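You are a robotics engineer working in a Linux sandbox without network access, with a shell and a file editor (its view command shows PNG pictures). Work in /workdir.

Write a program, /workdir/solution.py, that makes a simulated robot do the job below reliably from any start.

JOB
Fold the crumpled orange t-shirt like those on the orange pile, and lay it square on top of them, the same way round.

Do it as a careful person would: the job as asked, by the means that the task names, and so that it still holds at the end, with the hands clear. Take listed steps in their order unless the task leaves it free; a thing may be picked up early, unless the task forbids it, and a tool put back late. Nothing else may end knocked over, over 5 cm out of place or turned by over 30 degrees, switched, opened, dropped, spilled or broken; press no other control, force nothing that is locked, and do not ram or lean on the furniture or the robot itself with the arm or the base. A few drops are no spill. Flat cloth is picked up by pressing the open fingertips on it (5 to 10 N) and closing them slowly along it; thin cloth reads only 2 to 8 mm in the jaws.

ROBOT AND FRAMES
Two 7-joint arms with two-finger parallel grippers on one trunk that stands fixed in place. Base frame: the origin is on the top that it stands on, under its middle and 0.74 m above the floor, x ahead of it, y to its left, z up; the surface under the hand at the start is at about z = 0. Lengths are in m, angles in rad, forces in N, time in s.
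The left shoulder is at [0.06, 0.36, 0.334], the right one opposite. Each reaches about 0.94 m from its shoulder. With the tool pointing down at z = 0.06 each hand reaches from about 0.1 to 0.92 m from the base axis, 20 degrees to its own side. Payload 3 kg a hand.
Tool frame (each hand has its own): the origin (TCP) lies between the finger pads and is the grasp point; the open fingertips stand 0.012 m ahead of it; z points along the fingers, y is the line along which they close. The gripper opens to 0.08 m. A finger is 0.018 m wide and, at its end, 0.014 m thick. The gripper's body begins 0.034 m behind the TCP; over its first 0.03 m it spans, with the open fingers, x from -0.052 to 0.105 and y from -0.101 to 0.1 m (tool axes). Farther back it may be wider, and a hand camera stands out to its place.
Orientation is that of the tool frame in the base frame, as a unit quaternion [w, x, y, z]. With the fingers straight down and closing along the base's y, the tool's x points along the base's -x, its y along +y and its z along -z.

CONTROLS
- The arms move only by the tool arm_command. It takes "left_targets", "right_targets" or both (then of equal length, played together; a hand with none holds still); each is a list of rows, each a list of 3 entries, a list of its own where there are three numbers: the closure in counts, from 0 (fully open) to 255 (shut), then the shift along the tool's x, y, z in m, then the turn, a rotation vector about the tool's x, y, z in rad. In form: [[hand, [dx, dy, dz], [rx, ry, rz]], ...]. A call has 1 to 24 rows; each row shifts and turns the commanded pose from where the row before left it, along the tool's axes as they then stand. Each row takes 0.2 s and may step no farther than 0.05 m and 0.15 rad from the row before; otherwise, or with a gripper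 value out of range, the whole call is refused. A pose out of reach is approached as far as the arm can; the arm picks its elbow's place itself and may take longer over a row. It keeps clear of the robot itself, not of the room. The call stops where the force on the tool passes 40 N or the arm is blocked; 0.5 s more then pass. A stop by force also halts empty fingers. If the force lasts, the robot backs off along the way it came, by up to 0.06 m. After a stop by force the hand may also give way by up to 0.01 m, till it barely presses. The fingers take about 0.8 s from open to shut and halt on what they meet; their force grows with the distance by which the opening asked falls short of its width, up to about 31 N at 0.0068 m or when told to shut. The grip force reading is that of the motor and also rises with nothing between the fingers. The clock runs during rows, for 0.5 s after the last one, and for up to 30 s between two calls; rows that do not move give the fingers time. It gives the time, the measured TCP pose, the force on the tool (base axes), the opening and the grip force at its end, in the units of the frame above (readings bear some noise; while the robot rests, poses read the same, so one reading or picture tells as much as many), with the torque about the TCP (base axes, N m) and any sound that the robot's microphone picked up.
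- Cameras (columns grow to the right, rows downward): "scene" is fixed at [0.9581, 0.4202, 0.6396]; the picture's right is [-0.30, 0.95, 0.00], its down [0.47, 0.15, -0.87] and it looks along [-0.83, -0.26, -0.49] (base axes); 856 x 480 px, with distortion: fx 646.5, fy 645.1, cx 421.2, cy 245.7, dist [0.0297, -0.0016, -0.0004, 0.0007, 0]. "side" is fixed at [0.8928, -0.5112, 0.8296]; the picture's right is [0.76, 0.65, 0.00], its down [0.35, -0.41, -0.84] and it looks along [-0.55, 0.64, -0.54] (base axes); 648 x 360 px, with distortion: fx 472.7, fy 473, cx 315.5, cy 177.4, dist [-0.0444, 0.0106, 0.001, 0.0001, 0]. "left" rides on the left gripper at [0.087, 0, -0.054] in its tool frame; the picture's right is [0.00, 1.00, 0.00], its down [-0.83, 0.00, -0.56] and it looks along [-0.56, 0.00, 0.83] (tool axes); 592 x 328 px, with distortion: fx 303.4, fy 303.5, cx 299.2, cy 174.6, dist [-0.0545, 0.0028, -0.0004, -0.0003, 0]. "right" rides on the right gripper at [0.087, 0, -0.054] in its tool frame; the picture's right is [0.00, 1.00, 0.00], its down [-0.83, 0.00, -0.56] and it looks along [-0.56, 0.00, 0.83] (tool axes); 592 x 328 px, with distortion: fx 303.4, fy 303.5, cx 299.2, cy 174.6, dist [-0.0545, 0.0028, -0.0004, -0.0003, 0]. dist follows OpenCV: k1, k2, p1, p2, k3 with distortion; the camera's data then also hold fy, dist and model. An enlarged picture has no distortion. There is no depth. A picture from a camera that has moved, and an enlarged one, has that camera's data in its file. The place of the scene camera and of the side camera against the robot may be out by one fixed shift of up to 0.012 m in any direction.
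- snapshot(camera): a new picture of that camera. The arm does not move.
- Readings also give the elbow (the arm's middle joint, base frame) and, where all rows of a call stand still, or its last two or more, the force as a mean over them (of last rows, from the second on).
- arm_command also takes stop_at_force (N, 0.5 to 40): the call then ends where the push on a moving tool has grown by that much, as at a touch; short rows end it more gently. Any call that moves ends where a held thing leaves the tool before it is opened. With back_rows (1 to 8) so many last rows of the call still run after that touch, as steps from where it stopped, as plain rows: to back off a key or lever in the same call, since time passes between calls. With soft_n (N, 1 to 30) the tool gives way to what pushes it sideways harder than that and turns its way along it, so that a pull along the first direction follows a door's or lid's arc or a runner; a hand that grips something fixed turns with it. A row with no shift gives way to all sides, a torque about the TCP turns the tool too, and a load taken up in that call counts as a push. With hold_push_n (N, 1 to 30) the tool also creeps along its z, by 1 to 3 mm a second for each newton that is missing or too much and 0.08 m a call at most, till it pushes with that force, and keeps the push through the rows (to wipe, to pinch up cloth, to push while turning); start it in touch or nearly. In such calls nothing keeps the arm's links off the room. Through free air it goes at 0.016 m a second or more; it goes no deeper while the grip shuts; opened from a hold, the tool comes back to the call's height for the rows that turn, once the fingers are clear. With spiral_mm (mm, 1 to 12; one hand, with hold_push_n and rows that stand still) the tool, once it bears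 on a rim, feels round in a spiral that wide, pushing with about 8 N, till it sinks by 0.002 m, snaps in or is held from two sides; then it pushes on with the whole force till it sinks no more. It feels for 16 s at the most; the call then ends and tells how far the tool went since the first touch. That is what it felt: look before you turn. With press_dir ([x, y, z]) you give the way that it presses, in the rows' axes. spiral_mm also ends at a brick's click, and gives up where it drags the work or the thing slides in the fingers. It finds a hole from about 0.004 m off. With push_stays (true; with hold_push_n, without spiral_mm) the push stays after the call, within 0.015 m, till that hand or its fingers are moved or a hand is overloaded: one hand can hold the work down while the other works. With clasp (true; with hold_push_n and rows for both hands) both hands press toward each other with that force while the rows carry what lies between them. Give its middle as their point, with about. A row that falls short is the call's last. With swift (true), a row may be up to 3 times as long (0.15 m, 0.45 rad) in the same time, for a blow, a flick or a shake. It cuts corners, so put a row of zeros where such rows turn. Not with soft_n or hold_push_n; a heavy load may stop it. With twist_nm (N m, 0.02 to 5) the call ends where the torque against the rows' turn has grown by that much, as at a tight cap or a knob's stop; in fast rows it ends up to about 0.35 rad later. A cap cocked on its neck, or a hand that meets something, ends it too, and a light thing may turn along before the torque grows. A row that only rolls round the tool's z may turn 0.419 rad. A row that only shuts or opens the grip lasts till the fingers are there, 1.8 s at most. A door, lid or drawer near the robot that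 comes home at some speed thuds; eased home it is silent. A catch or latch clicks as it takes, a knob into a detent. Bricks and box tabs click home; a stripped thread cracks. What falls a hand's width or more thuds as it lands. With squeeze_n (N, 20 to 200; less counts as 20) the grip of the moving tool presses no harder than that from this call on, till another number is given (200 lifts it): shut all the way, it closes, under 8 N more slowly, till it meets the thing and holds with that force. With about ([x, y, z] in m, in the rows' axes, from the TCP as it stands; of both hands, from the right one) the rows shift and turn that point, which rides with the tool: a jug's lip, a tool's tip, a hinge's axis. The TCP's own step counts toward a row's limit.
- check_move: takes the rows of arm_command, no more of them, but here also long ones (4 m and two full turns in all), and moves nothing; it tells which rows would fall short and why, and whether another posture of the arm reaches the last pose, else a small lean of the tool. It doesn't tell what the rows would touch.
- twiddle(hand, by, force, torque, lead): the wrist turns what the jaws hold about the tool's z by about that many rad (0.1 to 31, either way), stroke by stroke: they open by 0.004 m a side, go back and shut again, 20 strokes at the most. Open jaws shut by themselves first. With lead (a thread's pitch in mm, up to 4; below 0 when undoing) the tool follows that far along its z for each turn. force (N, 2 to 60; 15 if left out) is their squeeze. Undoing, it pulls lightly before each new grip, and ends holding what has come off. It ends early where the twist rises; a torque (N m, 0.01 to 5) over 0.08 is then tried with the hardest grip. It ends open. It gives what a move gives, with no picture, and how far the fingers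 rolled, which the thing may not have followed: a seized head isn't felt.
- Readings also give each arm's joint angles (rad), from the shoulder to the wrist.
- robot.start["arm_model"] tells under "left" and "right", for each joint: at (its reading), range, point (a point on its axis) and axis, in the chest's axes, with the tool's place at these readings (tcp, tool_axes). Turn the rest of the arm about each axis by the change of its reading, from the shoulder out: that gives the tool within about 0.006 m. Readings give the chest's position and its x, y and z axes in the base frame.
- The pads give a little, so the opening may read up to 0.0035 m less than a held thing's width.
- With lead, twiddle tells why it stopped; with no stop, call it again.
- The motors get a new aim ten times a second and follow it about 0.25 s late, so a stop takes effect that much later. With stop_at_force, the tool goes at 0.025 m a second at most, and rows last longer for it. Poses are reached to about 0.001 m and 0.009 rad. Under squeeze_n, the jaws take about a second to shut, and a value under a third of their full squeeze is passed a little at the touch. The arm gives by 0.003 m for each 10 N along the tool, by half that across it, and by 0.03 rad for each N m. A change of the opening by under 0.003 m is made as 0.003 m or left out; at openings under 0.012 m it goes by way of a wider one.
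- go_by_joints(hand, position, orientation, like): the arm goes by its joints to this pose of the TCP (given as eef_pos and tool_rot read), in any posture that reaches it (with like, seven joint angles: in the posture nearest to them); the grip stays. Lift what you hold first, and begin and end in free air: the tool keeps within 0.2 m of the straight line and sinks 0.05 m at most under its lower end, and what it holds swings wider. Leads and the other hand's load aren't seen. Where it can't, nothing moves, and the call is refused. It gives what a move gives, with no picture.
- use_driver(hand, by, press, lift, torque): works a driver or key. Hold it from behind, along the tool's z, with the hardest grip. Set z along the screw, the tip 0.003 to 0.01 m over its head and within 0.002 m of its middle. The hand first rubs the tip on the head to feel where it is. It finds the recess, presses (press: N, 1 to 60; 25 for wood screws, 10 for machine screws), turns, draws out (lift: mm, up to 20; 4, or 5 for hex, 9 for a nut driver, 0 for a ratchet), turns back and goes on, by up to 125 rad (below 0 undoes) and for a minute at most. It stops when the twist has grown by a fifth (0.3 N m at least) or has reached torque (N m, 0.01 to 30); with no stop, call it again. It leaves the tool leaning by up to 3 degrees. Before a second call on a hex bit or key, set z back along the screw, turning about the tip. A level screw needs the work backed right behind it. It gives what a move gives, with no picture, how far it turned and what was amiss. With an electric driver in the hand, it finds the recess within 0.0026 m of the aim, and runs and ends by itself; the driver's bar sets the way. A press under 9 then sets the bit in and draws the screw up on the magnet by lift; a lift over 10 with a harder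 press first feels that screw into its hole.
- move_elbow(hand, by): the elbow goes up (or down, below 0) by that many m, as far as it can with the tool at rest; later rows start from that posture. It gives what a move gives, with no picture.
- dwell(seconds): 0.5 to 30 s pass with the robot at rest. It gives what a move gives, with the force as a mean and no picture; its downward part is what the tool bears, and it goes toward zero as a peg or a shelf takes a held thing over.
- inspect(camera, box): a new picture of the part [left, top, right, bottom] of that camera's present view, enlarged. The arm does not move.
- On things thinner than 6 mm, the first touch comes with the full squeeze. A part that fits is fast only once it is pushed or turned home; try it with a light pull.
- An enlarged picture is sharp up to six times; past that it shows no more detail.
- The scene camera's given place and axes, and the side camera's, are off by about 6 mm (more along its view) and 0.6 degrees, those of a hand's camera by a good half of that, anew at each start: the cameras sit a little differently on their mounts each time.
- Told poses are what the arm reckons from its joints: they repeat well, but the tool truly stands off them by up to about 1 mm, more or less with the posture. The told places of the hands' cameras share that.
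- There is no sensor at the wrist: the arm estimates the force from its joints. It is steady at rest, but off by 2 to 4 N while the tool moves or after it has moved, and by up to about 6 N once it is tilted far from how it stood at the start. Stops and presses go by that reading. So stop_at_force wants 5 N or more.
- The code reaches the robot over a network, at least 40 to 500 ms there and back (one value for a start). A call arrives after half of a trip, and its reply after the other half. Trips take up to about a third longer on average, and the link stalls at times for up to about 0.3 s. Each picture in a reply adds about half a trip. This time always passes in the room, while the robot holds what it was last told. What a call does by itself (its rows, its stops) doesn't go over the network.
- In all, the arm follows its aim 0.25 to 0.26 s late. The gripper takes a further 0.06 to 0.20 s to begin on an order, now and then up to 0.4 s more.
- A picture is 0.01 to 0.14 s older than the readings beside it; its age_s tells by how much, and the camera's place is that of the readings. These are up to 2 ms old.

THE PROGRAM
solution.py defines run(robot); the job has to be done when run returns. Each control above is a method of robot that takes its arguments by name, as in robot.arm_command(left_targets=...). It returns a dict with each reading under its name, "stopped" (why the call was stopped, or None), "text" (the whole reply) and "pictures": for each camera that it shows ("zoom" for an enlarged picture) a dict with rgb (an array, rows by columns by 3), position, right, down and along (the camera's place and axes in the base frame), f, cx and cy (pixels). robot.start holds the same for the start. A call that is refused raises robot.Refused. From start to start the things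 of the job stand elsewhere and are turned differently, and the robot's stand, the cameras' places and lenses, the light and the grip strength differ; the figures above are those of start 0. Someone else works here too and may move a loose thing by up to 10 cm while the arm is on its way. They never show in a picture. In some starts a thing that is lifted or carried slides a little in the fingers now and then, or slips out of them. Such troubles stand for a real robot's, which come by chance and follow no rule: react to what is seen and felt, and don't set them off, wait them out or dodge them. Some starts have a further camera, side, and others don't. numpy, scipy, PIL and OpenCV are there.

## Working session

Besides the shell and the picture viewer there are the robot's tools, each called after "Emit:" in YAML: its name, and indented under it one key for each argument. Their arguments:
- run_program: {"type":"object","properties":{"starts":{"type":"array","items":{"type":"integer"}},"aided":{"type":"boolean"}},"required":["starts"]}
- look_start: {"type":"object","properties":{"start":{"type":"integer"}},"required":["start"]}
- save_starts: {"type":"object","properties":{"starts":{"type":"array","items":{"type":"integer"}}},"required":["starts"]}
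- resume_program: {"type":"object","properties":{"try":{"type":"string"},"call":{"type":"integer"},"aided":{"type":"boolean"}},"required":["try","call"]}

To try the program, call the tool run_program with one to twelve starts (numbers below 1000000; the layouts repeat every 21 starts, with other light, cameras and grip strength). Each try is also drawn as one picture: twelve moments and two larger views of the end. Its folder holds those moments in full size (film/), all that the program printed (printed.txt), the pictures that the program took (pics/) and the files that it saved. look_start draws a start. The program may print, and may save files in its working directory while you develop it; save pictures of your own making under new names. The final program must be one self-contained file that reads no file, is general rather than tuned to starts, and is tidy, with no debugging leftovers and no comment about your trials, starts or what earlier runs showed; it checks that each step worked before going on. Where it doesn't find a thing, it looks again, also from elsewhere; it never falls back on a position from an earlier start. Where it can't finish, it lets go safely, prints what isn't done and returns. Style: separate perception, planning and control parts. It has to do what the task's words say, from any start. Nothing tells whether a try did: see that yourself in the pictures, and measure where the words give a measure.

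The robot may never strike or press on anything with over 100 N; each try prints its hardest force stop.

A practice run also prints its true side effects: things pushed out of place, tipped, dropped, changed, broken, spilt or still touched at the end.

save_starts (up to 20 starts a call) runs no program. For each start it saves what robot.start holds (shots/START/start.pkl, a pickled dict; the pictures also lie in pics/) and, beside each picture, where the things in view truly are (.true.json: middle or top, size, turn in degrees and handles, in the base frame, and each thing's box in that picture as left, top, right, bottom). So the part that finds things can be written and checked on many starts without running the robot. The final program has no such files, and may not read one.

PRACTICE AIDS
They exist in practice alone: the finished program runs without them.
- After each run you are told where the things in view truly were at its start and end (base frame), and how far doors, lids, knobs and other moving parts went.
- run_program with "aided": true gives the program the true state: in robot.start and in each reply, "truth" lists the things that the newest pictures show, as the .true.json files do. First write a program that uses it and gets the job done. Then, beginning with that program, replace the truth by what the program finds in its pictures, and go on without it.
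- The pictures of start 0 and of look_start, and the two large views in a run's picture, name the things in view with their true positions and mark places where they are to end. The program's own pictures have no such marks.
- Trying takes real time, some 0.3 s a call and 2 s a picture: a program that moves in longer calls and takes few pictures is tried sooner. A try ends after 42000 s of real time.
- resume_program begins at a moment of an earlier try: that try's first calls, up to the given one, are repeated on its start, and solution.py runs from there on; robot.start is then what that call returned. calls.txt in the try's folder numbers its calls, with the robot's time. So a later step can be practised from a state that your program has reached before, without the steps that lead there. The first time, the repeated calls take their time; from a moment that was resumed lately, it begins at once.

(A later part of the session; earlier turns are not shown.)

View /workdir/runs/021_start55/film.png

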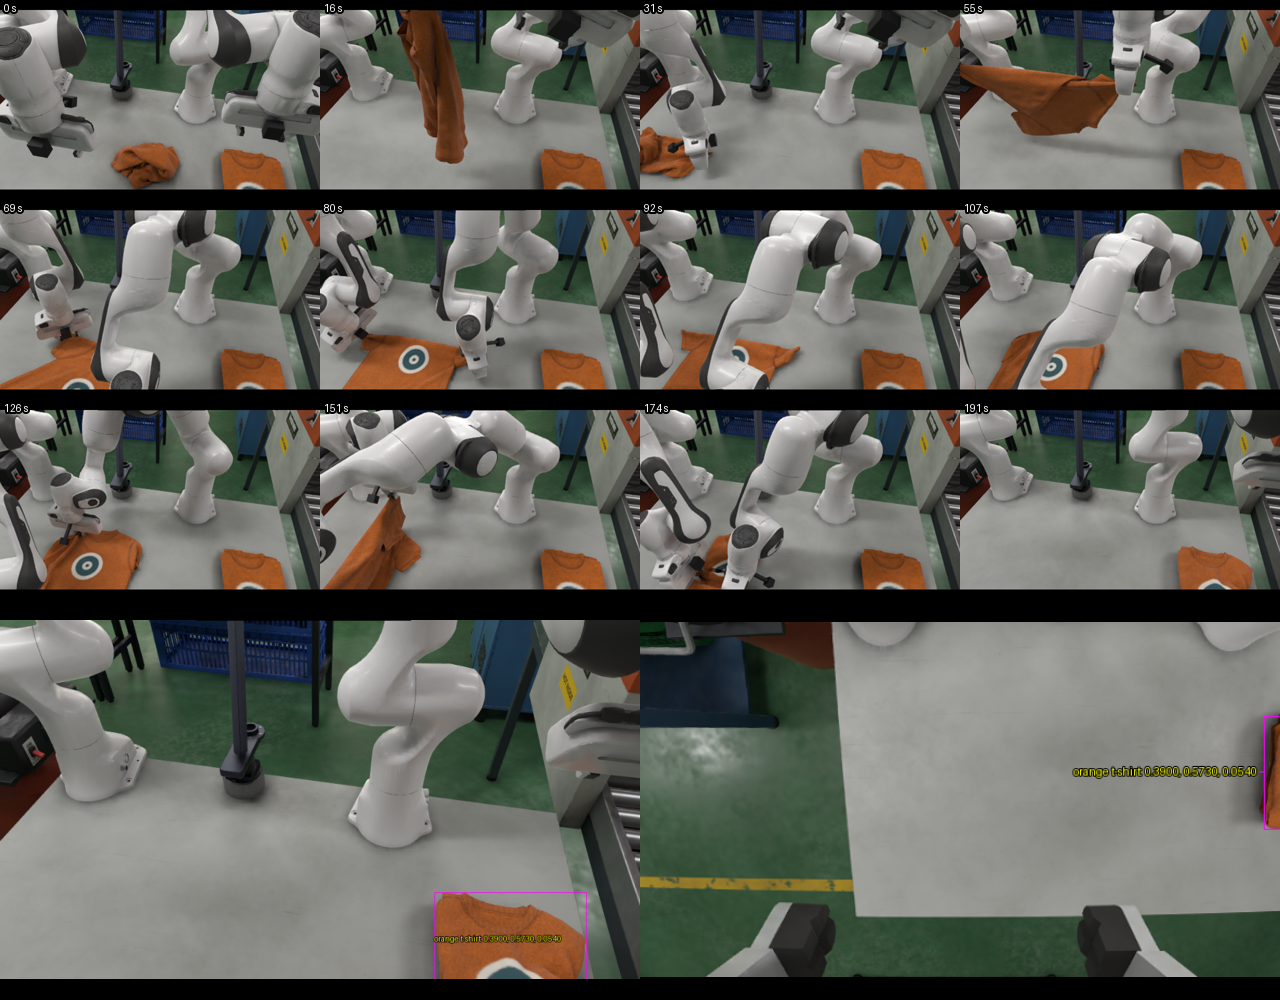

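```bash
cd /workdir; wc -l src/*.py; cat src/a_head.py; cat src/e_job.py
```

```text
   80 src/a_head.py
  358 src/b_percept.py
  611 src/c_plan.py
  139 src/d_control.py
  277 src/e_job.py
 1465 total
"""Fold a crumpled t-shirt like those on its pile and lay it on top of them.

The shirt is hung up until two far corners are in the hands, then laid down again and again
by a pair of its corners until it lies flat and face up. Both its sides are tucked under. The
strip is lifted by its middle, so that it hangs double, and laid on the pile with the collar on top.

Parts: perception (pictures to outlines), planning (outlines to routes of the hands),
control (routes to robot calls) and the job, which looks after every step.
"""
import functools
from dataclasses import dataclass, field

import cv2
import numpy as np
from scipy import ndimage
from scipy.spatial.transform import Rotation

SIDES = ('left', 'right')
SIGN = {'left': 1.0, 'right': -1.0}
AHEAD = np.array([1.0, 0.0])
LEFTWARD = np.array([0.0, 1.0])

# Half of the shirt's pattern: across from its middle and up from its hem, in m.
PATTERN = {'hem': (0.175, 0.0), 'armpit': (0.175, 0.275), 'cuff': (0.214, 0.263),
           'sleeve': (0.268, 0.353), 'shoulder': (0.160, 0.428), 'neck': (0.056, 0.475),
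           'neckline': (0.025, 0.456)}
# What shows of it even where its sleeves and the edge of its hem are turned in.
TRUNK_PATTERN = [(0.16, 0.025), (0.16, 0.33), (0.12, 0.43), PATTERN['neck'], PATTERN['neckline']]
NECK_WIDTH, LENGTH = 2 * PATTERN['neck'][0], PATTERN['neck'][1]
PRINT_CENTRE = np.array([0.0, 0.297])
PRINT_RADIUS = 0.043
PRINT_AREA = 0.0037


def unit(vector):
    return vector / max(np.linalg.norm(vector), 1e-9)


def heading(vector):
    return np.arctan2(vector[1], vector[0])


def direction(angle):
    return np.stack([np.cos(angle), np.sin(angle)], -1)


def turned(points, angle):
    """Points of the plane, turned about the origin."""
    cos, sin = np.cos(angle), np.sin(angle)
    x, y = points[..., 0], points[..., 1]
    return np.stack([cos * x - sin * y, sin * x + cos * y], -1)


def wrapped(angle):
    return (angle + np.pi) % (2 * np.pi) - np.pi


def minimise(residuals, starts, probe, rounds):
    """Damped least squares from many starts at once. Gives the results and their costs.

    residuals maps (..., n) to (..., m); probe holds a small step for each of the n unknowns.
    """
    best, count = np.array(starts, float), len(probe)
    offsets = np.vstack([np.zeros(count), np.diag(probe)])
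    for _ in range(rounds):
        values = residuals(best[:, None] + offsets)
        slope = values[:, 1:] - values[:, :1]
        curvature, gradient = slope @ slope.swapaxes(1, 2), slope @ values[:, 0, :, None]
        ridge = curvature.trace(axis1=1, axis2=2)[:, None, None] / count * np.eye(count)
        steps = [-share * np.linalg.solve(curvature + damping * ridge + 1e-12 * np.eye(count),
                                          gradient)[..., 0] * probe
                 for damping, share in ((1e-5, 1.0), (1e-5, 0.4), (0.01, 1.0), (0.01, 0.25), (0.3, 1.0), (3.0, 0.5))]
        trials = best[:, None] + np.stack([np.zeros_like(best)] + steps, 1)
        costs = (residuals(trials) ** 2).sum(-1)
        best = trials[np.arange(len(best)), costs.argmin(1)]
        if (costs.min(1) > 0.98 * costs[:, 0]).all():
            break
    return best, costs.min(1)




# ======================================================================== the job

FOLD_LINES = (0.098, 0.101)     # from the shirt's middle to a side's fold, at the hem and at the shoulder
STRIP = np.array([LENGTH - 0.025, 0.195])
FOLD_BELOW_COLLAR = 0.236
TRAIL_SAG = 0.16                # trailing cloth is so much longer than it reaches along the table
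OVERHANG, PRINT_OFF = 0.022, 0.025


class Job:
    MOST_MOVES = 60
    MOST_LAYS = 5               # without hanging the shirt up anew
    LAST_RESTART, LAST_MOVE = 900, 1300     # by the robot's clock

    def __init__(self, robot):
        self.hands = Hands(robot)
        self.planner = self.pile = self.pile_print = self.table = None
        self.lays = self.times_face_up = self.times_fetched = 0
        self.last_held, self.laid_by_sleeves = [], False

    # ---- looking

    def look(self, goals, cameras=SIDES):
        if any(abs(self.hands.aim[side] - goals[side].wanted).max() > 0.01 for side in SIDES):
            route = Planner.to_look(self.hands.aim, goals)
            self.hands.follow(route.legs if self.hands.fit(route, self.pile) else route.stage('leave'))
        for side in SIDES:
            self.hands.settle(side, goals[side].wanted)
        return View(self.hands.pictures(cameras))

    def note_pile(self, pile, pile_print):
        self.pile, self.pile_print = pile, pile_print
        self.planner = Planner(pile, self.table)

    def survey(self):
        """Finds the pile and the shirt beside it, looking from other places too if need be.

        Gives the shirt, or None if there is only the pile.
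        """
        for shift in (0.0, 0.12, -0.12):
            view = self.look(Planner.look_keys(shift))
            pile = find_pile(view)
            self.table = self.table or view.table()
            found = (pile or self.pile) and find_shirt(view, pile[0] if pile else self.pile)
            if pile and (found or not self.pile):
                self.note_pile(*pile)
            if found:
                return found
        if not self.pile:
            raise Mishap('the pile is not to be seen')
        return None

    def face_up_shirt(self):
        garment = self.survey()
        if not garment or garment.print_share < 0.5:
            raise Mishap('the print no longer shows')
        return garment

    # ---- moving

    def first_fit(self, routes):
        for route in routes:
            if self.hands.fit(route, self.pile):
                return route
        raise Mishap('the arms cannot follow the route')

    def best_fit(self, routes):
        fitted = [route for route in routes if self.hands.fit(route, self.pile)]
        if not fitted:
            raise Mishap('the arms cannot follow the route')
        return min(fitted, key=lambda route: route.cost)

    def take(self, route, sides, force=7):
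        """Reaches for the cloth, pinches it and lifts it."""
        self.hands.follow(route.stage('reach'))
        self.last_held = [self.hands.places[side][:2] for side in sides]
        self.hands.pinch(sides, force)
        self.hands.follow(route.stage('lift'))
        self.hands.require_hold(sides)

    def carry(self, route, sides=SIDES, force=7):
        """Follows a route from the pinch to its end."""
        self.take(route, sides, force)
        if route.stage('stretch'):
            short = self.hands.stretch(route.stage('stretch'))
            if short > 0.12:
                raise Mishap('the cloth hangs bunched between the hands')
            route.narrow(short)
        self.hands.follow(route.stage('lay'))
        self.last_held = [key.position[:2] for key in route.stage('lay')[-1].keys.values()]
        self.hands.require_hold(route.stage('lay')[-1].keys)
        self.hands.follow(route.stage('leave', 'return'))

    def recover(self):
        """Puts down what the hands hold."""
        holding = [side for side in SIDES if self.hands.holds(side)]
        if holding and max(self.hands.places[side][2] for side in holding) > 0.09:
            for share in (1.0, 0.5, 0.0):
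                route = self.planner.put_down(self.hands.aim, holding, share)
                if self.hands.fit(route, self.pile):
                    return self.hands.follow(route.legs)

    # ---- spreading the shirt

    def outer_spots(self, region):
        """Spots at the tips of a heap, the best first. Those that have just been held, to no avail, come last."""
        tips = []
        for tip, _ in sorted(map(region.tip, direction(np.arange(12) * np.pi / 6)), key=lambda found: -found[1]):
            if self.table.distance(tip) < -0.02 and all(np.linalg.norm(tip - other) > 0.06 for other in tips):
                tips.append(tip)
        tips.sort(key=lambda tip: any(np.linalg.norm(tip - point) < 0.09 for point in self.last_held))
        return [Spot.at_corner(tip, region.inward(tip)) for tip in tips]

    def fetch(self, spots):
        self.carry(self.first_fit(map(self.planner.fetch, spots)), ['left'])

    def fetch_from_pile(self):
        self.times_fetched += 1
        along = (-0.05, 0.0, 0.05)[self.times_fetched % 3]
        self.fetch(Spot(self.pile.point(along, 0), way, PILE_HEIGHT + 0.025) for way in (AHEAD, LEFTWARD))

    def trail(self, route):
        """Hangs the shirt up and trails it. Gives a spot at the trailing end and its distance from the hand."""
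        self.take(route, ['right'])
        self.hands.follow(route.stage('lay'))
        self.hands.require_hold(['right'])
        garment = find_shirt(View(self.hands.pictures(['left'])), self.pile)
        if not garment:
            raise Mishap('the trailing cloth is not to be seen')
        end = garment.tip(LEFTWARD)[0]
        length = np.linalg.norm(self.hands.places['right'][:2] - end) + TRAIL_SAG
        return Spot.at_corner(end, garment.inward(end), opening=0.04), length

    def untangle(self, region):
        """Whatever it hangs from, the lowest point of a shirt is a corner. Twice over, that gives
        two corners far apart, by which it is laid down with a single crease.
        """
        spots = self.outer_spots(region)
        self.lays = 0
        route = next((route for route in map(self.planner.trail, spots) if self.hands.fit(route, self.pile)), None)
        if not route:
            return self.fetch(spots)
        for enough in (0.52, 0.46, 0.45, 0.43, 0.0):
            spot, length = self.trail(route)
            if length > enough:
                break
            self.hands.follow(route.stage('leave'))
            route = self.first_fit([self.planner.trail(spot)])
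        course = self.planner.course_ahead(BY_DIAGONAL)
        self.carry(self.first_fit([self.planner.spread({'left': spot}, self.hands.places, BY_DIAGONAL, course)]), ['left'])

    def lay_again(self, shirt):
        """Lays the shirt down by the best pair of its corners that can be taken. Tells whether there was one."""
        if self.lays >= self.MOST_LAYS or not shirt.open and shirt.misfit > 0.011:
            return False
        for corners, hold, handed in corner_pairs(shirt):
            spots = {side: Spot.at_corner(corner.point, corner.inward) for side, corner in corners.items()}
            for course in self.planner.courses(hold, handed):
                route = self.planner.spread(spots, self.hands.places, hold, course)
                if self.hands.fit(route, self.pile):
                    self.lays += 1
                    self.carry(route)
                    self.laid_by_sleeves = hold is BY_SLEEVES
                    return True
        return False

    # ---- folding it

    def ready_to_fold(self, shirt):
        """Whether it lies flat, face up and turned like the pile. Each time, a little more is put up with."""
        askew = abs(wrapped(heading(-shirt.up) - self.pile.angle))
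        if not (shirt.open and shirt.garment.print_share > 0.5 and askew < 0.6):
            return False
        self.times_face_up += 1
        return shirt.unevenness() < min(0.025 + 0.005 * self.times_face_up, 0.04)

    def tuck(self, region, collar, up, outward):
        """Tucks one side under."""
        hem, shoulder = collar - 0.37 * up + FOLD_LINES[0] * outward, collar - 0.12 * up + FOLD_LINES[1] * outward
        to_hem = min(region.reach(hem, -up, 0.01) - 0.014, self.table.reach(hem, -up, 0.03) - 0.02)
        spots = [Spot(hem - up * to_hem, up), Spot(shoulder + up * (region.reach(shoulder, up, 0.01) - 0.02), up)]
        self.carry(self.best_fit(self.planner.tuck(dict(zip(order, spots)), outward) for order in (SIDES, SIDES[::-1])))

    def tuck_sides(self, shirt):
        """Tucks both sides under, a second time if need be. Gives the strip, its box and its collar."""
        garment, across = shirt.garment, turned(shirt.up, np.pi / 2)
        collar, hem = find_collar(garment, shirt.up), shirt.point(0, 0.1)
        hem = hem + across * (garment.reach(hem, across, 0.03) - garment.reach(hem, -across, 0.03)) / 2
        up = unit(collar - hem)
        for outward in turned(up, np.array([np.pi / 2, -np.pi / 2])):
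            for _ in range(2):
                self.tuck(garment, collar, up, outward)
                garment = self.face_up_shirt()
                collar = find_collar(garment, up)
                if ((garment.outline - collar) @ outward).max() < max(FOLD_LINES) + 0.03:
                    break
        box = Box.around(garment.points, square_heading(garment.points, heading(up)), trim=0.03)
        if (abs(box.size - STRIP) > [0.045, 0.025]).any() or box.distance(garment.outline).max() > 0.025:
            raise Mishap(f'with its sides tucked under, the shirt measures {box.size[0]:.3f} by {box.size[1]:.3f} m')
        return garment, box, collar

    def place(self, region, strip, collar):
        """Folds the strip in half on its way onto the pile. The wide, firm pinch takes the tucked sides too."""
        pile = find_pile(self.look(self.planner.pile_keys(), ['left']))
        if pile:
            self.note_pile(*pile)
        up = direction(strip.angle)
        middle = strip.centre + up * ((collar - strip.centre) @ up - FOLD_BELOW_COLLAR)
        shoulder = self.hands.model.shoulders[1]
        far = self.planner.shortfall(shoulder, Planner.GRIP_OUT) > 0
        spots = {}
        for side in SIDES:
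            inward, stretched = turned(up, SIGN[side] * np.pi / 2), far and side == 'right'
            out = min(Planner.GRIP_OUT + 0.012 * stretched, region.reach(middle, -inward, 0.03) - 0.014)
            spots[side] = Spot(middle - out * inward, inward, 0.003, OPEN, (0.4 if stretched else 0.2) * inward)
        short = self.planner.shortfall(shoulder, 1.03 * np.linalg.norm(spots['right'].point - middle))
        self.carry(self.first_fit(self.planner.onto_pile(spots, middle, late, short + more) for late, more in
                                  ((0, 0), (0.01, 0), (0, 0.006), (0.02, 0), (0.01, 0.012), (0.035, 0), (0.03, 0.025))), force=10)

    def check_pile(self):
        """What is amiss with the shirt on the pile, or None."""
        overhang, print_off = misplacement(self.look(self.planner.pile_keys(), ['left']), self.pile, self.pile_print)
        if overhang > OVERHANG or print_off > PRINT_OFF:
            return f'on the pile it sticks out by {overhang:.3f} m and its print is off by {print_off:.3f} m'
        return None

    # ---- the whole

    def advance(self):
        """Makes the next move that the shirt's state calls for. Tells whether it was laid on the pile."""
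        garment, laid_by_sleeves, self.laid_by_sleeves = self.survey(), self.laid_by_sleeves, False
        if not garment:
            self.fetch_from_pile()
            return False
        shirt = Shirt(garment, laid_by_sleeves) if garment.area > 0.45 * SHIRT.area else None
        if shirt and self.ready_to_fold(shirt):
            self.lays = self.MOST_LAYS
            self.place(*self.tuck_sides(shirt))
            return True
        if not (shirt and self.lay_again(shirt)):
            self.untangle(garment)
        return False

    def let_go(self):
        try:
            self.recover()
            self.look(Planner.look_keys())
        except Mishap as mishap:
            print('The hands did not get back to rest:', mishap)

    def run(self):
        problem = 'it does not come to lie flat'
        for _ in range(self.MOST_MOVES):
            try:
                self.recover()
                if self.advance():
                    problem = self.check_pile()
                    if not problem:
                        print('The shirt lies folded on its pile.')
                        return
                    if self.hands.state['clock'] > self.LAST_RESTART:
                        break
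                    print('Starting over:', problem)
                    self.fetch_from_pile()
            except Mishap as mishap:
                problem = mishap
                print('Trying again:', mishap)
            if self.hands.state['clock'] > self.LAST_MOVE:
                break
        self.let_go()
        print('Not done: the shirt does not lie neatly folded on its pile;', problem)


def run(robot):
    Job(robot).run()
```

```bash
cd /workdir; cat src/b_percept.py
```

```text
# ======================================================================== perception

CELL = 0.002
TABLE_ORIGIN = np.array([0.07, -0.75])
TABLE_CELLS = np.moveaxis(np.indices((400, 790)), 0, -1) * CELL + TABLE_ORIGIN
CLOTH_HEIGHT = 0.005
PILE_HEIGHT = 0.04


def signed_distance(mask):
    """Distance of each cell from the mask's edge in m, below zero inside."""
    mask = mask.astype(np.uint8)
    inside, outside = (cv2.distanceTransform(m, cv2.DIST_L2, 5) for m in (mask, 1 - mask))
    return (np.minimum(outside, 1e3) - np.minimum(inside, 1e3) + mask - 0.5) * CELL


def pieces(mask, least):
    """The connected parts of a mask with at least so many square metres, largest first."""
    labels, _ = ndimage.label(mask)
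    areas = np.bincount(labels.ravel())[1:] * CELL ** 2
    return [labels == 1 + index for index in np.argsort(-areas) if areas[index] >= least]


class Region:
    """A connected area of a level plane, given as a mask of cells."""

    def __init__(self, mask, origin=TABLE_ORIGIN):
        self.mask, self.origin = mask, origin
        self.points = np.argwhere(mask) * CELL + origin
        self.area = len(self.points) * CELL ** 2
        self.centre = self.points.mean(0)
        contours = cv2.findContours(mask.astype(np.uint8), cv2.RETR_EXTERNAL, cv2.CHAIN_APPROX_NONE)[0]
        self.outline = max(contours, key=len)[:, 0, ::-1] * CELL + origin
        self._distance = signed_distance(mask)

    def distance(self, points):
        cells = np.moveaxis((np.asarray(points) - self.origin) / CELL, -1, 0)
        flat = ndimage.map_coordinates(self._distance, cells.reshape(2, -1), order=1, mode='nearest')
        return flat.reshape(cells.shape[1:])

    def samples(self, count):
        return self.outline[np.linspace(0, len(self.outline), count, endpoint=False).astype(int)]

    def inward(self, point, radius=0.04):
        """The way into the area from a point of its outline."""
        near = self.points[np.linalg.norm(self.points - point, axis=1) < radius]
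        return unit(near.mean(0) - point)

    def reach(self, point, way, band):
        """How far the area reaches from a point along a way, as a mean over a band so wide to either side."""
        along, across = turned(self.points - point, -heading(way)).T
        lanes = [abs(across - lane) < CELL for lane in np.linspace(-band, band, 7)]
        return np.median([along[lane].max(initial=0.0) for lane in lanes])

    def bluntness(self):
        """For each point of the outline: 1 on a straight edge, 0.5 at a square corner."""
        size = round(0.025 / CELL)
        disc = cv2.getStructuringElement(cv2.MORPH_ELLIPSE, (2 * size + 1, 2 * size + 1))
        filled = cv2.filter2D(self.mask.astype(np.float32), -1, disc / disc.sum())
        return 2 * filled[tuple(np.round((self.outline - self.origin) / CELL).astype(int).T)]

    def corner_near(self, point, spread):
        """The corner of the outline that best matches an expected one, and its bluntness."""
        best = np.argmin(self.bluntness + 0.2 * (np.linalg.norm(self.outline - point, axis=1) / spread) ** 2)
        return self.outline[best], self.bluntness[best]

    def tip(self, way):
        """A sharp corner far along a way, and a merit for being both."""
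        merits = (self.outline - self.centre) @ way - 0.12 * self.bluntness
        return self.outline[merits.argmax()], merits.max()


class Garment(Region):
    """A region of cloth, with the points of its print's teal and all its points that aren't orange."""

    def __init__(self, mask, orange, teal):
        super().__init__(mask)
        self.colours = orange, teal
        self.teal, self.printed = TABLE_CELLS[mask & teal], TABLE_CELLS[mask & ~orange]
        self.print_share = len(self.teal) * CELL ** 2 / PRINT_AREA

    def part(self, mask):
        return Garment(self.mask & mask, *self.colours)


def pattern_region(corners):
    half = np.array(list(corners))
    origin = np.array([-0.6, -0.4])
    polygon = (np.vstack([half, half[::-1] * [-1, 1]]) - origin) / CELL
    mask = np.zeros((600, 640), np.uint8)
    cv2.fillPoly(mask, [np.round(polygon[:, ::-1]).astype(np.int32)], 1)
    return Region(mask > 0, origin)


SHIRT, TRUNK = pattern_region(PATTERN.values()), pattern_region(TRUNK_PATTERN)


def project(picture, points):
    """Pixels of points of the base frame; those behind or far beside the camera lie outside."""
    offset = points - picture['position']
    depth = np.maximum(offset @ picture['along'], 1e-6)
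    plane = np.stack([offset @ picture['right'], offset @ picture['down']], -1) / depth[..., None]
    radius2 = (plane ** 2).sum(-1, keepdims=True)
    k1, k2 = picture['dist'][:2]
    pixels = picture['f'] * plane * (1 + k1 * radius2 + k2 * radius2 ** 2) + [picture['cx'], picture['cy']]
    return np.where(radius2 < 2.0, pixels, -1e3).astype(np.float32)


def classify(picture):
    """Masks of a hand camera's picture: orange, the print's teal, the table's grey, and clear of the fingers."""
    rgb = cv2.GaussianBlur(picture['rgb'], (0, 0), 0.7) + 2.0
    paleness = rgb.min(-1) * (rgb.min(-1) > 0.6 * rgb.max(-1))
    rgb /= np.median(rgb[paleness >= 0.7 * np.quantile(paleness, 0.9)], axis=0)
    red, green, blue = np.moveaxis(rgb, -1, 0)
    orange = (red > 1.42 * green) & (red > 1.9 * blue) & (green > 1.3 * blue) & (red > 0.22)
    teal = (blue > 1.2 * red) & (green > 1.15 * red) & (abs(blue / green - 1.08) < 0.16) & (green > 0.2)
    grey = (rgb.min(-1) > 0.85 * rgb.max(-1)) & (green > 0.4)
    rows, columns = np.indices(orange.shape)
    fingers = ((rows - picture['cy'] > 0.30 * picture['f'])
               & (abs(columns - picture['cx']) > 0.26 * picture['f']))
    return np.dstack([orange, teal, grey, ~fingers]).astype(np.float32)


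class View:
    """What the hand cameras see of the table, drawn onto level planes."""
    ORANGE, TEAL, GREY, CLEAR = range(4)

    def __init__(self, pictures):
        self.cameras = [(picture, classify(picture)) for picture in pictures]

    def plane(self, height, colours):
        """Masks of some colours at a height. An edge lies midway between the cameras' edges."""
        points = np.dstack([TABLE_CELLS, np.full(TABLE_CELLS.shape[:2], height)])
        votes = 0.0
        for picture, masks in self.cameras:
            drawn = cv2.remap(masks, project(picture, points), None, cv2.INTER_LINEAR) > 0.5
            trust = np.clip(-signed_distance(drawn[..., self.CLEAR]), 0, 0.03)
            votes += trust * np.clip([signed_distance(drawn[..., colour]) for colour in colours], -0.015, 0.015)
        return votes < 0

    def table(self):
        top = self.plane(0.0, (self.ORANGE, self.GREY)).any(0)
        top = ndimage.binary_opening(ndimage.binary_closing(top, iterations=4), iterations=8)
        return Region(ndimage.binary_fill_holes(pieces(top, least=0)[0]))

    def garments(self, height):
        """The orange things at a height, largest first."""
        orange, teal = self.plane(height, (self.ORANGE, self.TEAL))
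        found = []
        for mask in pieces(ndimage.binary_opening(orange), least=0.006):
            hull = cv2.convexHull(np.argwhere(mask)[:, ::-1].astype(np.int32))
            inside = cv2.fillConvexPoly(np.zeros(mask.shape, np.uint8), hull, 1) > 0
            printed = ndimage.binary_opening(teal & inside)
            mask = ndimage.binary_fill_holes(mask | inside & (signed_distance(printed) < 0.03))
            found.append(Garment(mask, orange, printed & (printed.sum() * CELL ** 2 > 0.0003)))
        return found


@dataclass
class Box:
    """A rectangle of the plane: its middle, the heading of its length, its length and width."""
    centre: np.ndarray
    angle: float
    size: np.ndarray

    @classmethod
    def around(cls, points, angle, trim=0.0):
        """The rectangle at a heading round points; trim is the share that may stick out at each edge."""
        low, high = np.quantile(turned(points, -angle), [trim, 1 - trim], axis=0)
        return cls(turned((low + high) / 2, angle), angle, (high - low) / (1 - 2 * trim))

    def point(self, along, across):
        return self.centre + turned(np.array([along, across]), self.angle)

    def distance(self, points):
        excess = abs(turned(points - self.centre, -self.angle)) - self.size / 2
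        return np.linalg.norm(np.maximum(excess, 0), axis=-1) + np.minimum(excess.max(-1), 0)


def square_heading(points, near):
    """The heading, within 45 degrees of a given one, of the smallest rectangle round points."""
    angle = np.radians(cv2.minAreaRect(points.astype(np.float32))[2])
    return near + wrapped(4 * (angle - near)) / 4


def lumps(garment, radius=0.075):
    """A garment, and then those of its parts that hang together only by narrow necks."""
    yield garment
    for core in pieces(signed_distance(garment.mask) < -radius, least=0):
        yield garment.part(signed_distance(core) < radius + 2 * CELL)


def find_pile(view):
    """The pile's top, headed from the collar to the fold, and the middle of its print; or None."""
    footprint = np.any([garment.mask for garment in view.garments(CLOTH_HEIGHT)], axis=0)
    for whole in view.garments(PILE_HEIGHT):
        for top in lumps(whole):
            points = TABLE_CELLS[top.mask & footprint]
            if top.print_share < 0.27 or len(points) * CELL ** 2 < 0.03:
                continue
            box = Box.around(points, square_heading(points, heading(top.teal.mean(0) - points.mean(0))))
            if (abs(box.size - [LENGTH / 2, 0.21]) < 0.04).all() and top.area > 0.8 * box.size.prod():
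                return box, top.teal.mean(0)
    return None


def misplacement(view, pile, pile_print):
    """How far a shirt on the pile sticks out over an edge, and how far its print is off the pile's."""
    for top in view.garments(PILE_HEIGHT + 0.015):
        if top.distance(pile.centre) < 0 and top.print_share > 0.4:
            box = Box.around(top.points, pile.angle, trim=0.002)
            overhang = abs(turned(box.centre - pile.centre, -pile.angle)) + (box.size - pile.size) / 2
            return overhang.max(), abs(turned(top.teal.mean(0) - pile_print, -pile.angle)).max()
    return np.inf, np.inf


def find_shirt(view, pile):
    """The garment that lies beside the pile, or None."""
    beside = pile.distance(TABLE_CELLS) > 0.03
    found = []
    for garment in view.garments(CLOTH_HEIGHT):
        if pile.distance(garment.points).min() > 0:
            found.append(garment)
        else:
            found += map(garment.part, pieces(garment.mask & beside, least=0.004))
    return max(found, key=lambda garment: garment.area, default=None)


def find_collar(garment, up):
    """The point midway between the two tips of the collar, which lie farthest up from the print."""
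    near = garment.teal.mean(0)
    along, across = turned(garment.outline - near, -heading(up)).T
    middles = np.arange(-0.05, 0.05, CELL)
    tips = [np.max(along - 3 * abs(across - middles[:, None] - side * NECK_WIDTH / 2), axis=1) for side in (-1, 1)]
    height = ndimage.gaussian_filter1d(np.mean(tips, axis=0), 1.5)
    return near + turned(np.array([np.mean(tips, axis=0).max(), middles[height.argmax()]]), heading(up))


def unpack(lie):
    """A lie is the pattern's pose (x, y, turn), the line along which a part is turned over (angle,
    offset), and how that part lies off its mirror image (loss into the crease, slip along it, twist).
    """
    x, y, turn, angle, offset, loss, slip, twist = np.moveaxis(lie[..., None], -2, 0)
    normal = direction(angle)
    pivot = SHIRT.centre + normal * (offset - normal @ SHIRT.centre)[..., None]
    return np.stack([x, y], -1), turn, angle, pivot, np.stack([loss, slip], -1), twist


def creased(lie, points):
    """Where points of the pattern lie on the table."""
    origin, turn, angle, pivot, shift, twist = unpack(lie)
    lower = turned(points - pivot, -angle)
    upper = np.minimum(turned(lower - shift, twist) * [-1, 1], [0, np.inf])
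    return origin + turned(pivot + turned(np.where(lower[..., :1] > 0, upper, lower), angle), turn)


def layers(lie, points):
    """The points of the pattern's plane in both layers at points of the table, and how far past the crease."""
    origin, turn, angle, pivot, shift, twist = unpack(lie)
    lower = turned(points - origin, -turn)
    local = turned(lower - pivot, -angle)
    return lower, pivot + turned(turned(local * [-1, 1], -twist) + shift, angle), local[..., 0]


def outline_errors(lie, region, shown, count=110):
    """How far the seen outline is outside the pattern or inside the part of it that has to show,
    and how far that part sticks out of the seen outline.
    """
    lower, upper, beyond = layers(lie, region.samples(count))
    outer, inner = (np.maximum(np.minimum(part.distance(lower), part.distance(upper)), beyond)
                    for part in (SHIRT, shown))
    missing = region.distance(creased(lie, shown.samples(count)))
    return np.concatenate([np.maximum(outer, 0) + np.minimum(inner, 0), np.maximum(missing, 0)], -1)


def fit_lie(garment, creases, shown):
    """The lie that best explains an outline and its print, from creases given as (angle, offset),
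    and its mean error.
    """
    def residuals(lie):
        errors = outline_errors(lie, garment, shown) / 0.006
        parts = [errors / (1 + errors ** 2) ** 0.25, (lie[..., 5:] - [0.03, 0, 0]) / [0.03, 0.02, 0.08],
                 np.minimum(lie[..., 5:6], 0) / 0.002]
        if garment.print_share:
            off = np.linalg.norm(creased(lie, PRINT_CENTRE[None]) - garment.teal.mean(0), axis=-1)
            parts.append(np.maximum(off - leeway, 0) / 0.005)
        return np.concatenate(parts, -1)

    leeway = 0.015 + PRINT_RADIUS * max(1 - garment.print_share, 0)
    starts = np.array([(0, 0, turn, *crease, 0.04, 0, 0) for crease in creases
                       for turn in np.arange(24) * np.pi / 12])
    starts[:, :2] = garment.samples(60).mean(0) - creased(starts, SHIRT.samples(60)).mean(1)
    starts = starts[np.argsort((residuals(starts) ** 2).sum(-1))[:64]]
    lies, costs = minimise(residuals, starts, np.array([1, 1, 4, 4, 1, 1, 1, 4]) * 1e-3, rounds=16)
    best = lies[costs.argmin()]
    return best, abs(outline_errors(best, garment, shown)).mean()


@dataclass
class Corner:
    """A corner of the shirt: where it is, the way into the cloth, and the doubt (0 and up) that it can be taken."""
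    point: np.ndarray
    inward: np.ndarray
    doubt: float


class Shirt:
    """The shirt as it lies: its pattern fitted to its outline, open or with one crease."""
    NO_CREASE = [(0.0, 1.0)]
    CREASES = [(angle, SHIRT.centre @ direction(angle) + offset)
               for angle in np.linspace(0, np.pi, 13) for offset in np.arange(-0.18, 0.2, 0.04)]

    def __init__(self, garment, laid_face_up):
        self.garment = garment
        self.lie, self.misfit = fit_lie(garment, self.NO_CREASE, TRUNK)
        self.open = self.misfit < 0.009
        if not self.open:
            self.lie, self.misfit = fit_lie(garment, self.CREASES, SHIRT)
        self.left = self._wearers_left(laid_face_up)

    def _wearers_left(self, laid_face_up):
        """The pattern's side (1 or -1) that is on the wearer's left.

        A sliver of the print tells the front; folded over at the chest, a shirt may hide all of it.
        """
        def facing(point):
            return -1 if point @ direction(self.lie[3]) > self.lie[4] + self.lie[5] / 2 else 1

        if laid_face_up and not self.open:
            return facing(np.array([0.0, 0.1]))
        sliver = np.linalg.norm(self.garment.printed - self.point(*PRINT_CENTRE), axis=1) < PRINT_RADIUS + 0.06
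        return facing(PRINT_CENTRE) * (1 if self.garment.print_share or sliver.sum() * CELL ** 2 > 0.0001 else -1)

    def point(self, across, up):
        return creased(self.lie, np.array([[across, up]]))[0]

    @property
    def up(self):
        return unit(self.point(0, 0.1) - self.point(0, 0))

    def unevenness(self):
        """By how much the trunk is short of the pattern at its worst place."""
        return self.garment.distance(creased(self.lie, TRUNK.samples(200))).max()

    def _mixed(self, points):
        """Whether two distant parts of the pattern lie on each other at or next to these points."""
        lower, upper, _ = layers(self.lie, points)
        return ((np.maximum(SHIRT.distance(lower), SHIRT.distance(upper)) < 0.005)
                & (np.linalg.norm(lower - upper, axis=-1) > 0.15))

    def corner(self, name, sign):
        expected = self.point(*(np.array(PATTERN[name]) * [sign, 1]))
        point, blunt = self.garment.corner_near(expected, spread=0.035)
        inward = self.garment.inward(point)
        under_fingers = point + turned(inward * 0.025, np.array([-0.5, 0.0, 0.5]))
        doubt = (np.linalg.norm(point - expected) / 0.035) ** 2 + (max(blunt - 0.55, 0) / 0.15) ** 2
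        return Corner(point, inward, doubt + 8 * self._mixed(np.vstack([expected, under_fingers])).sum())
```

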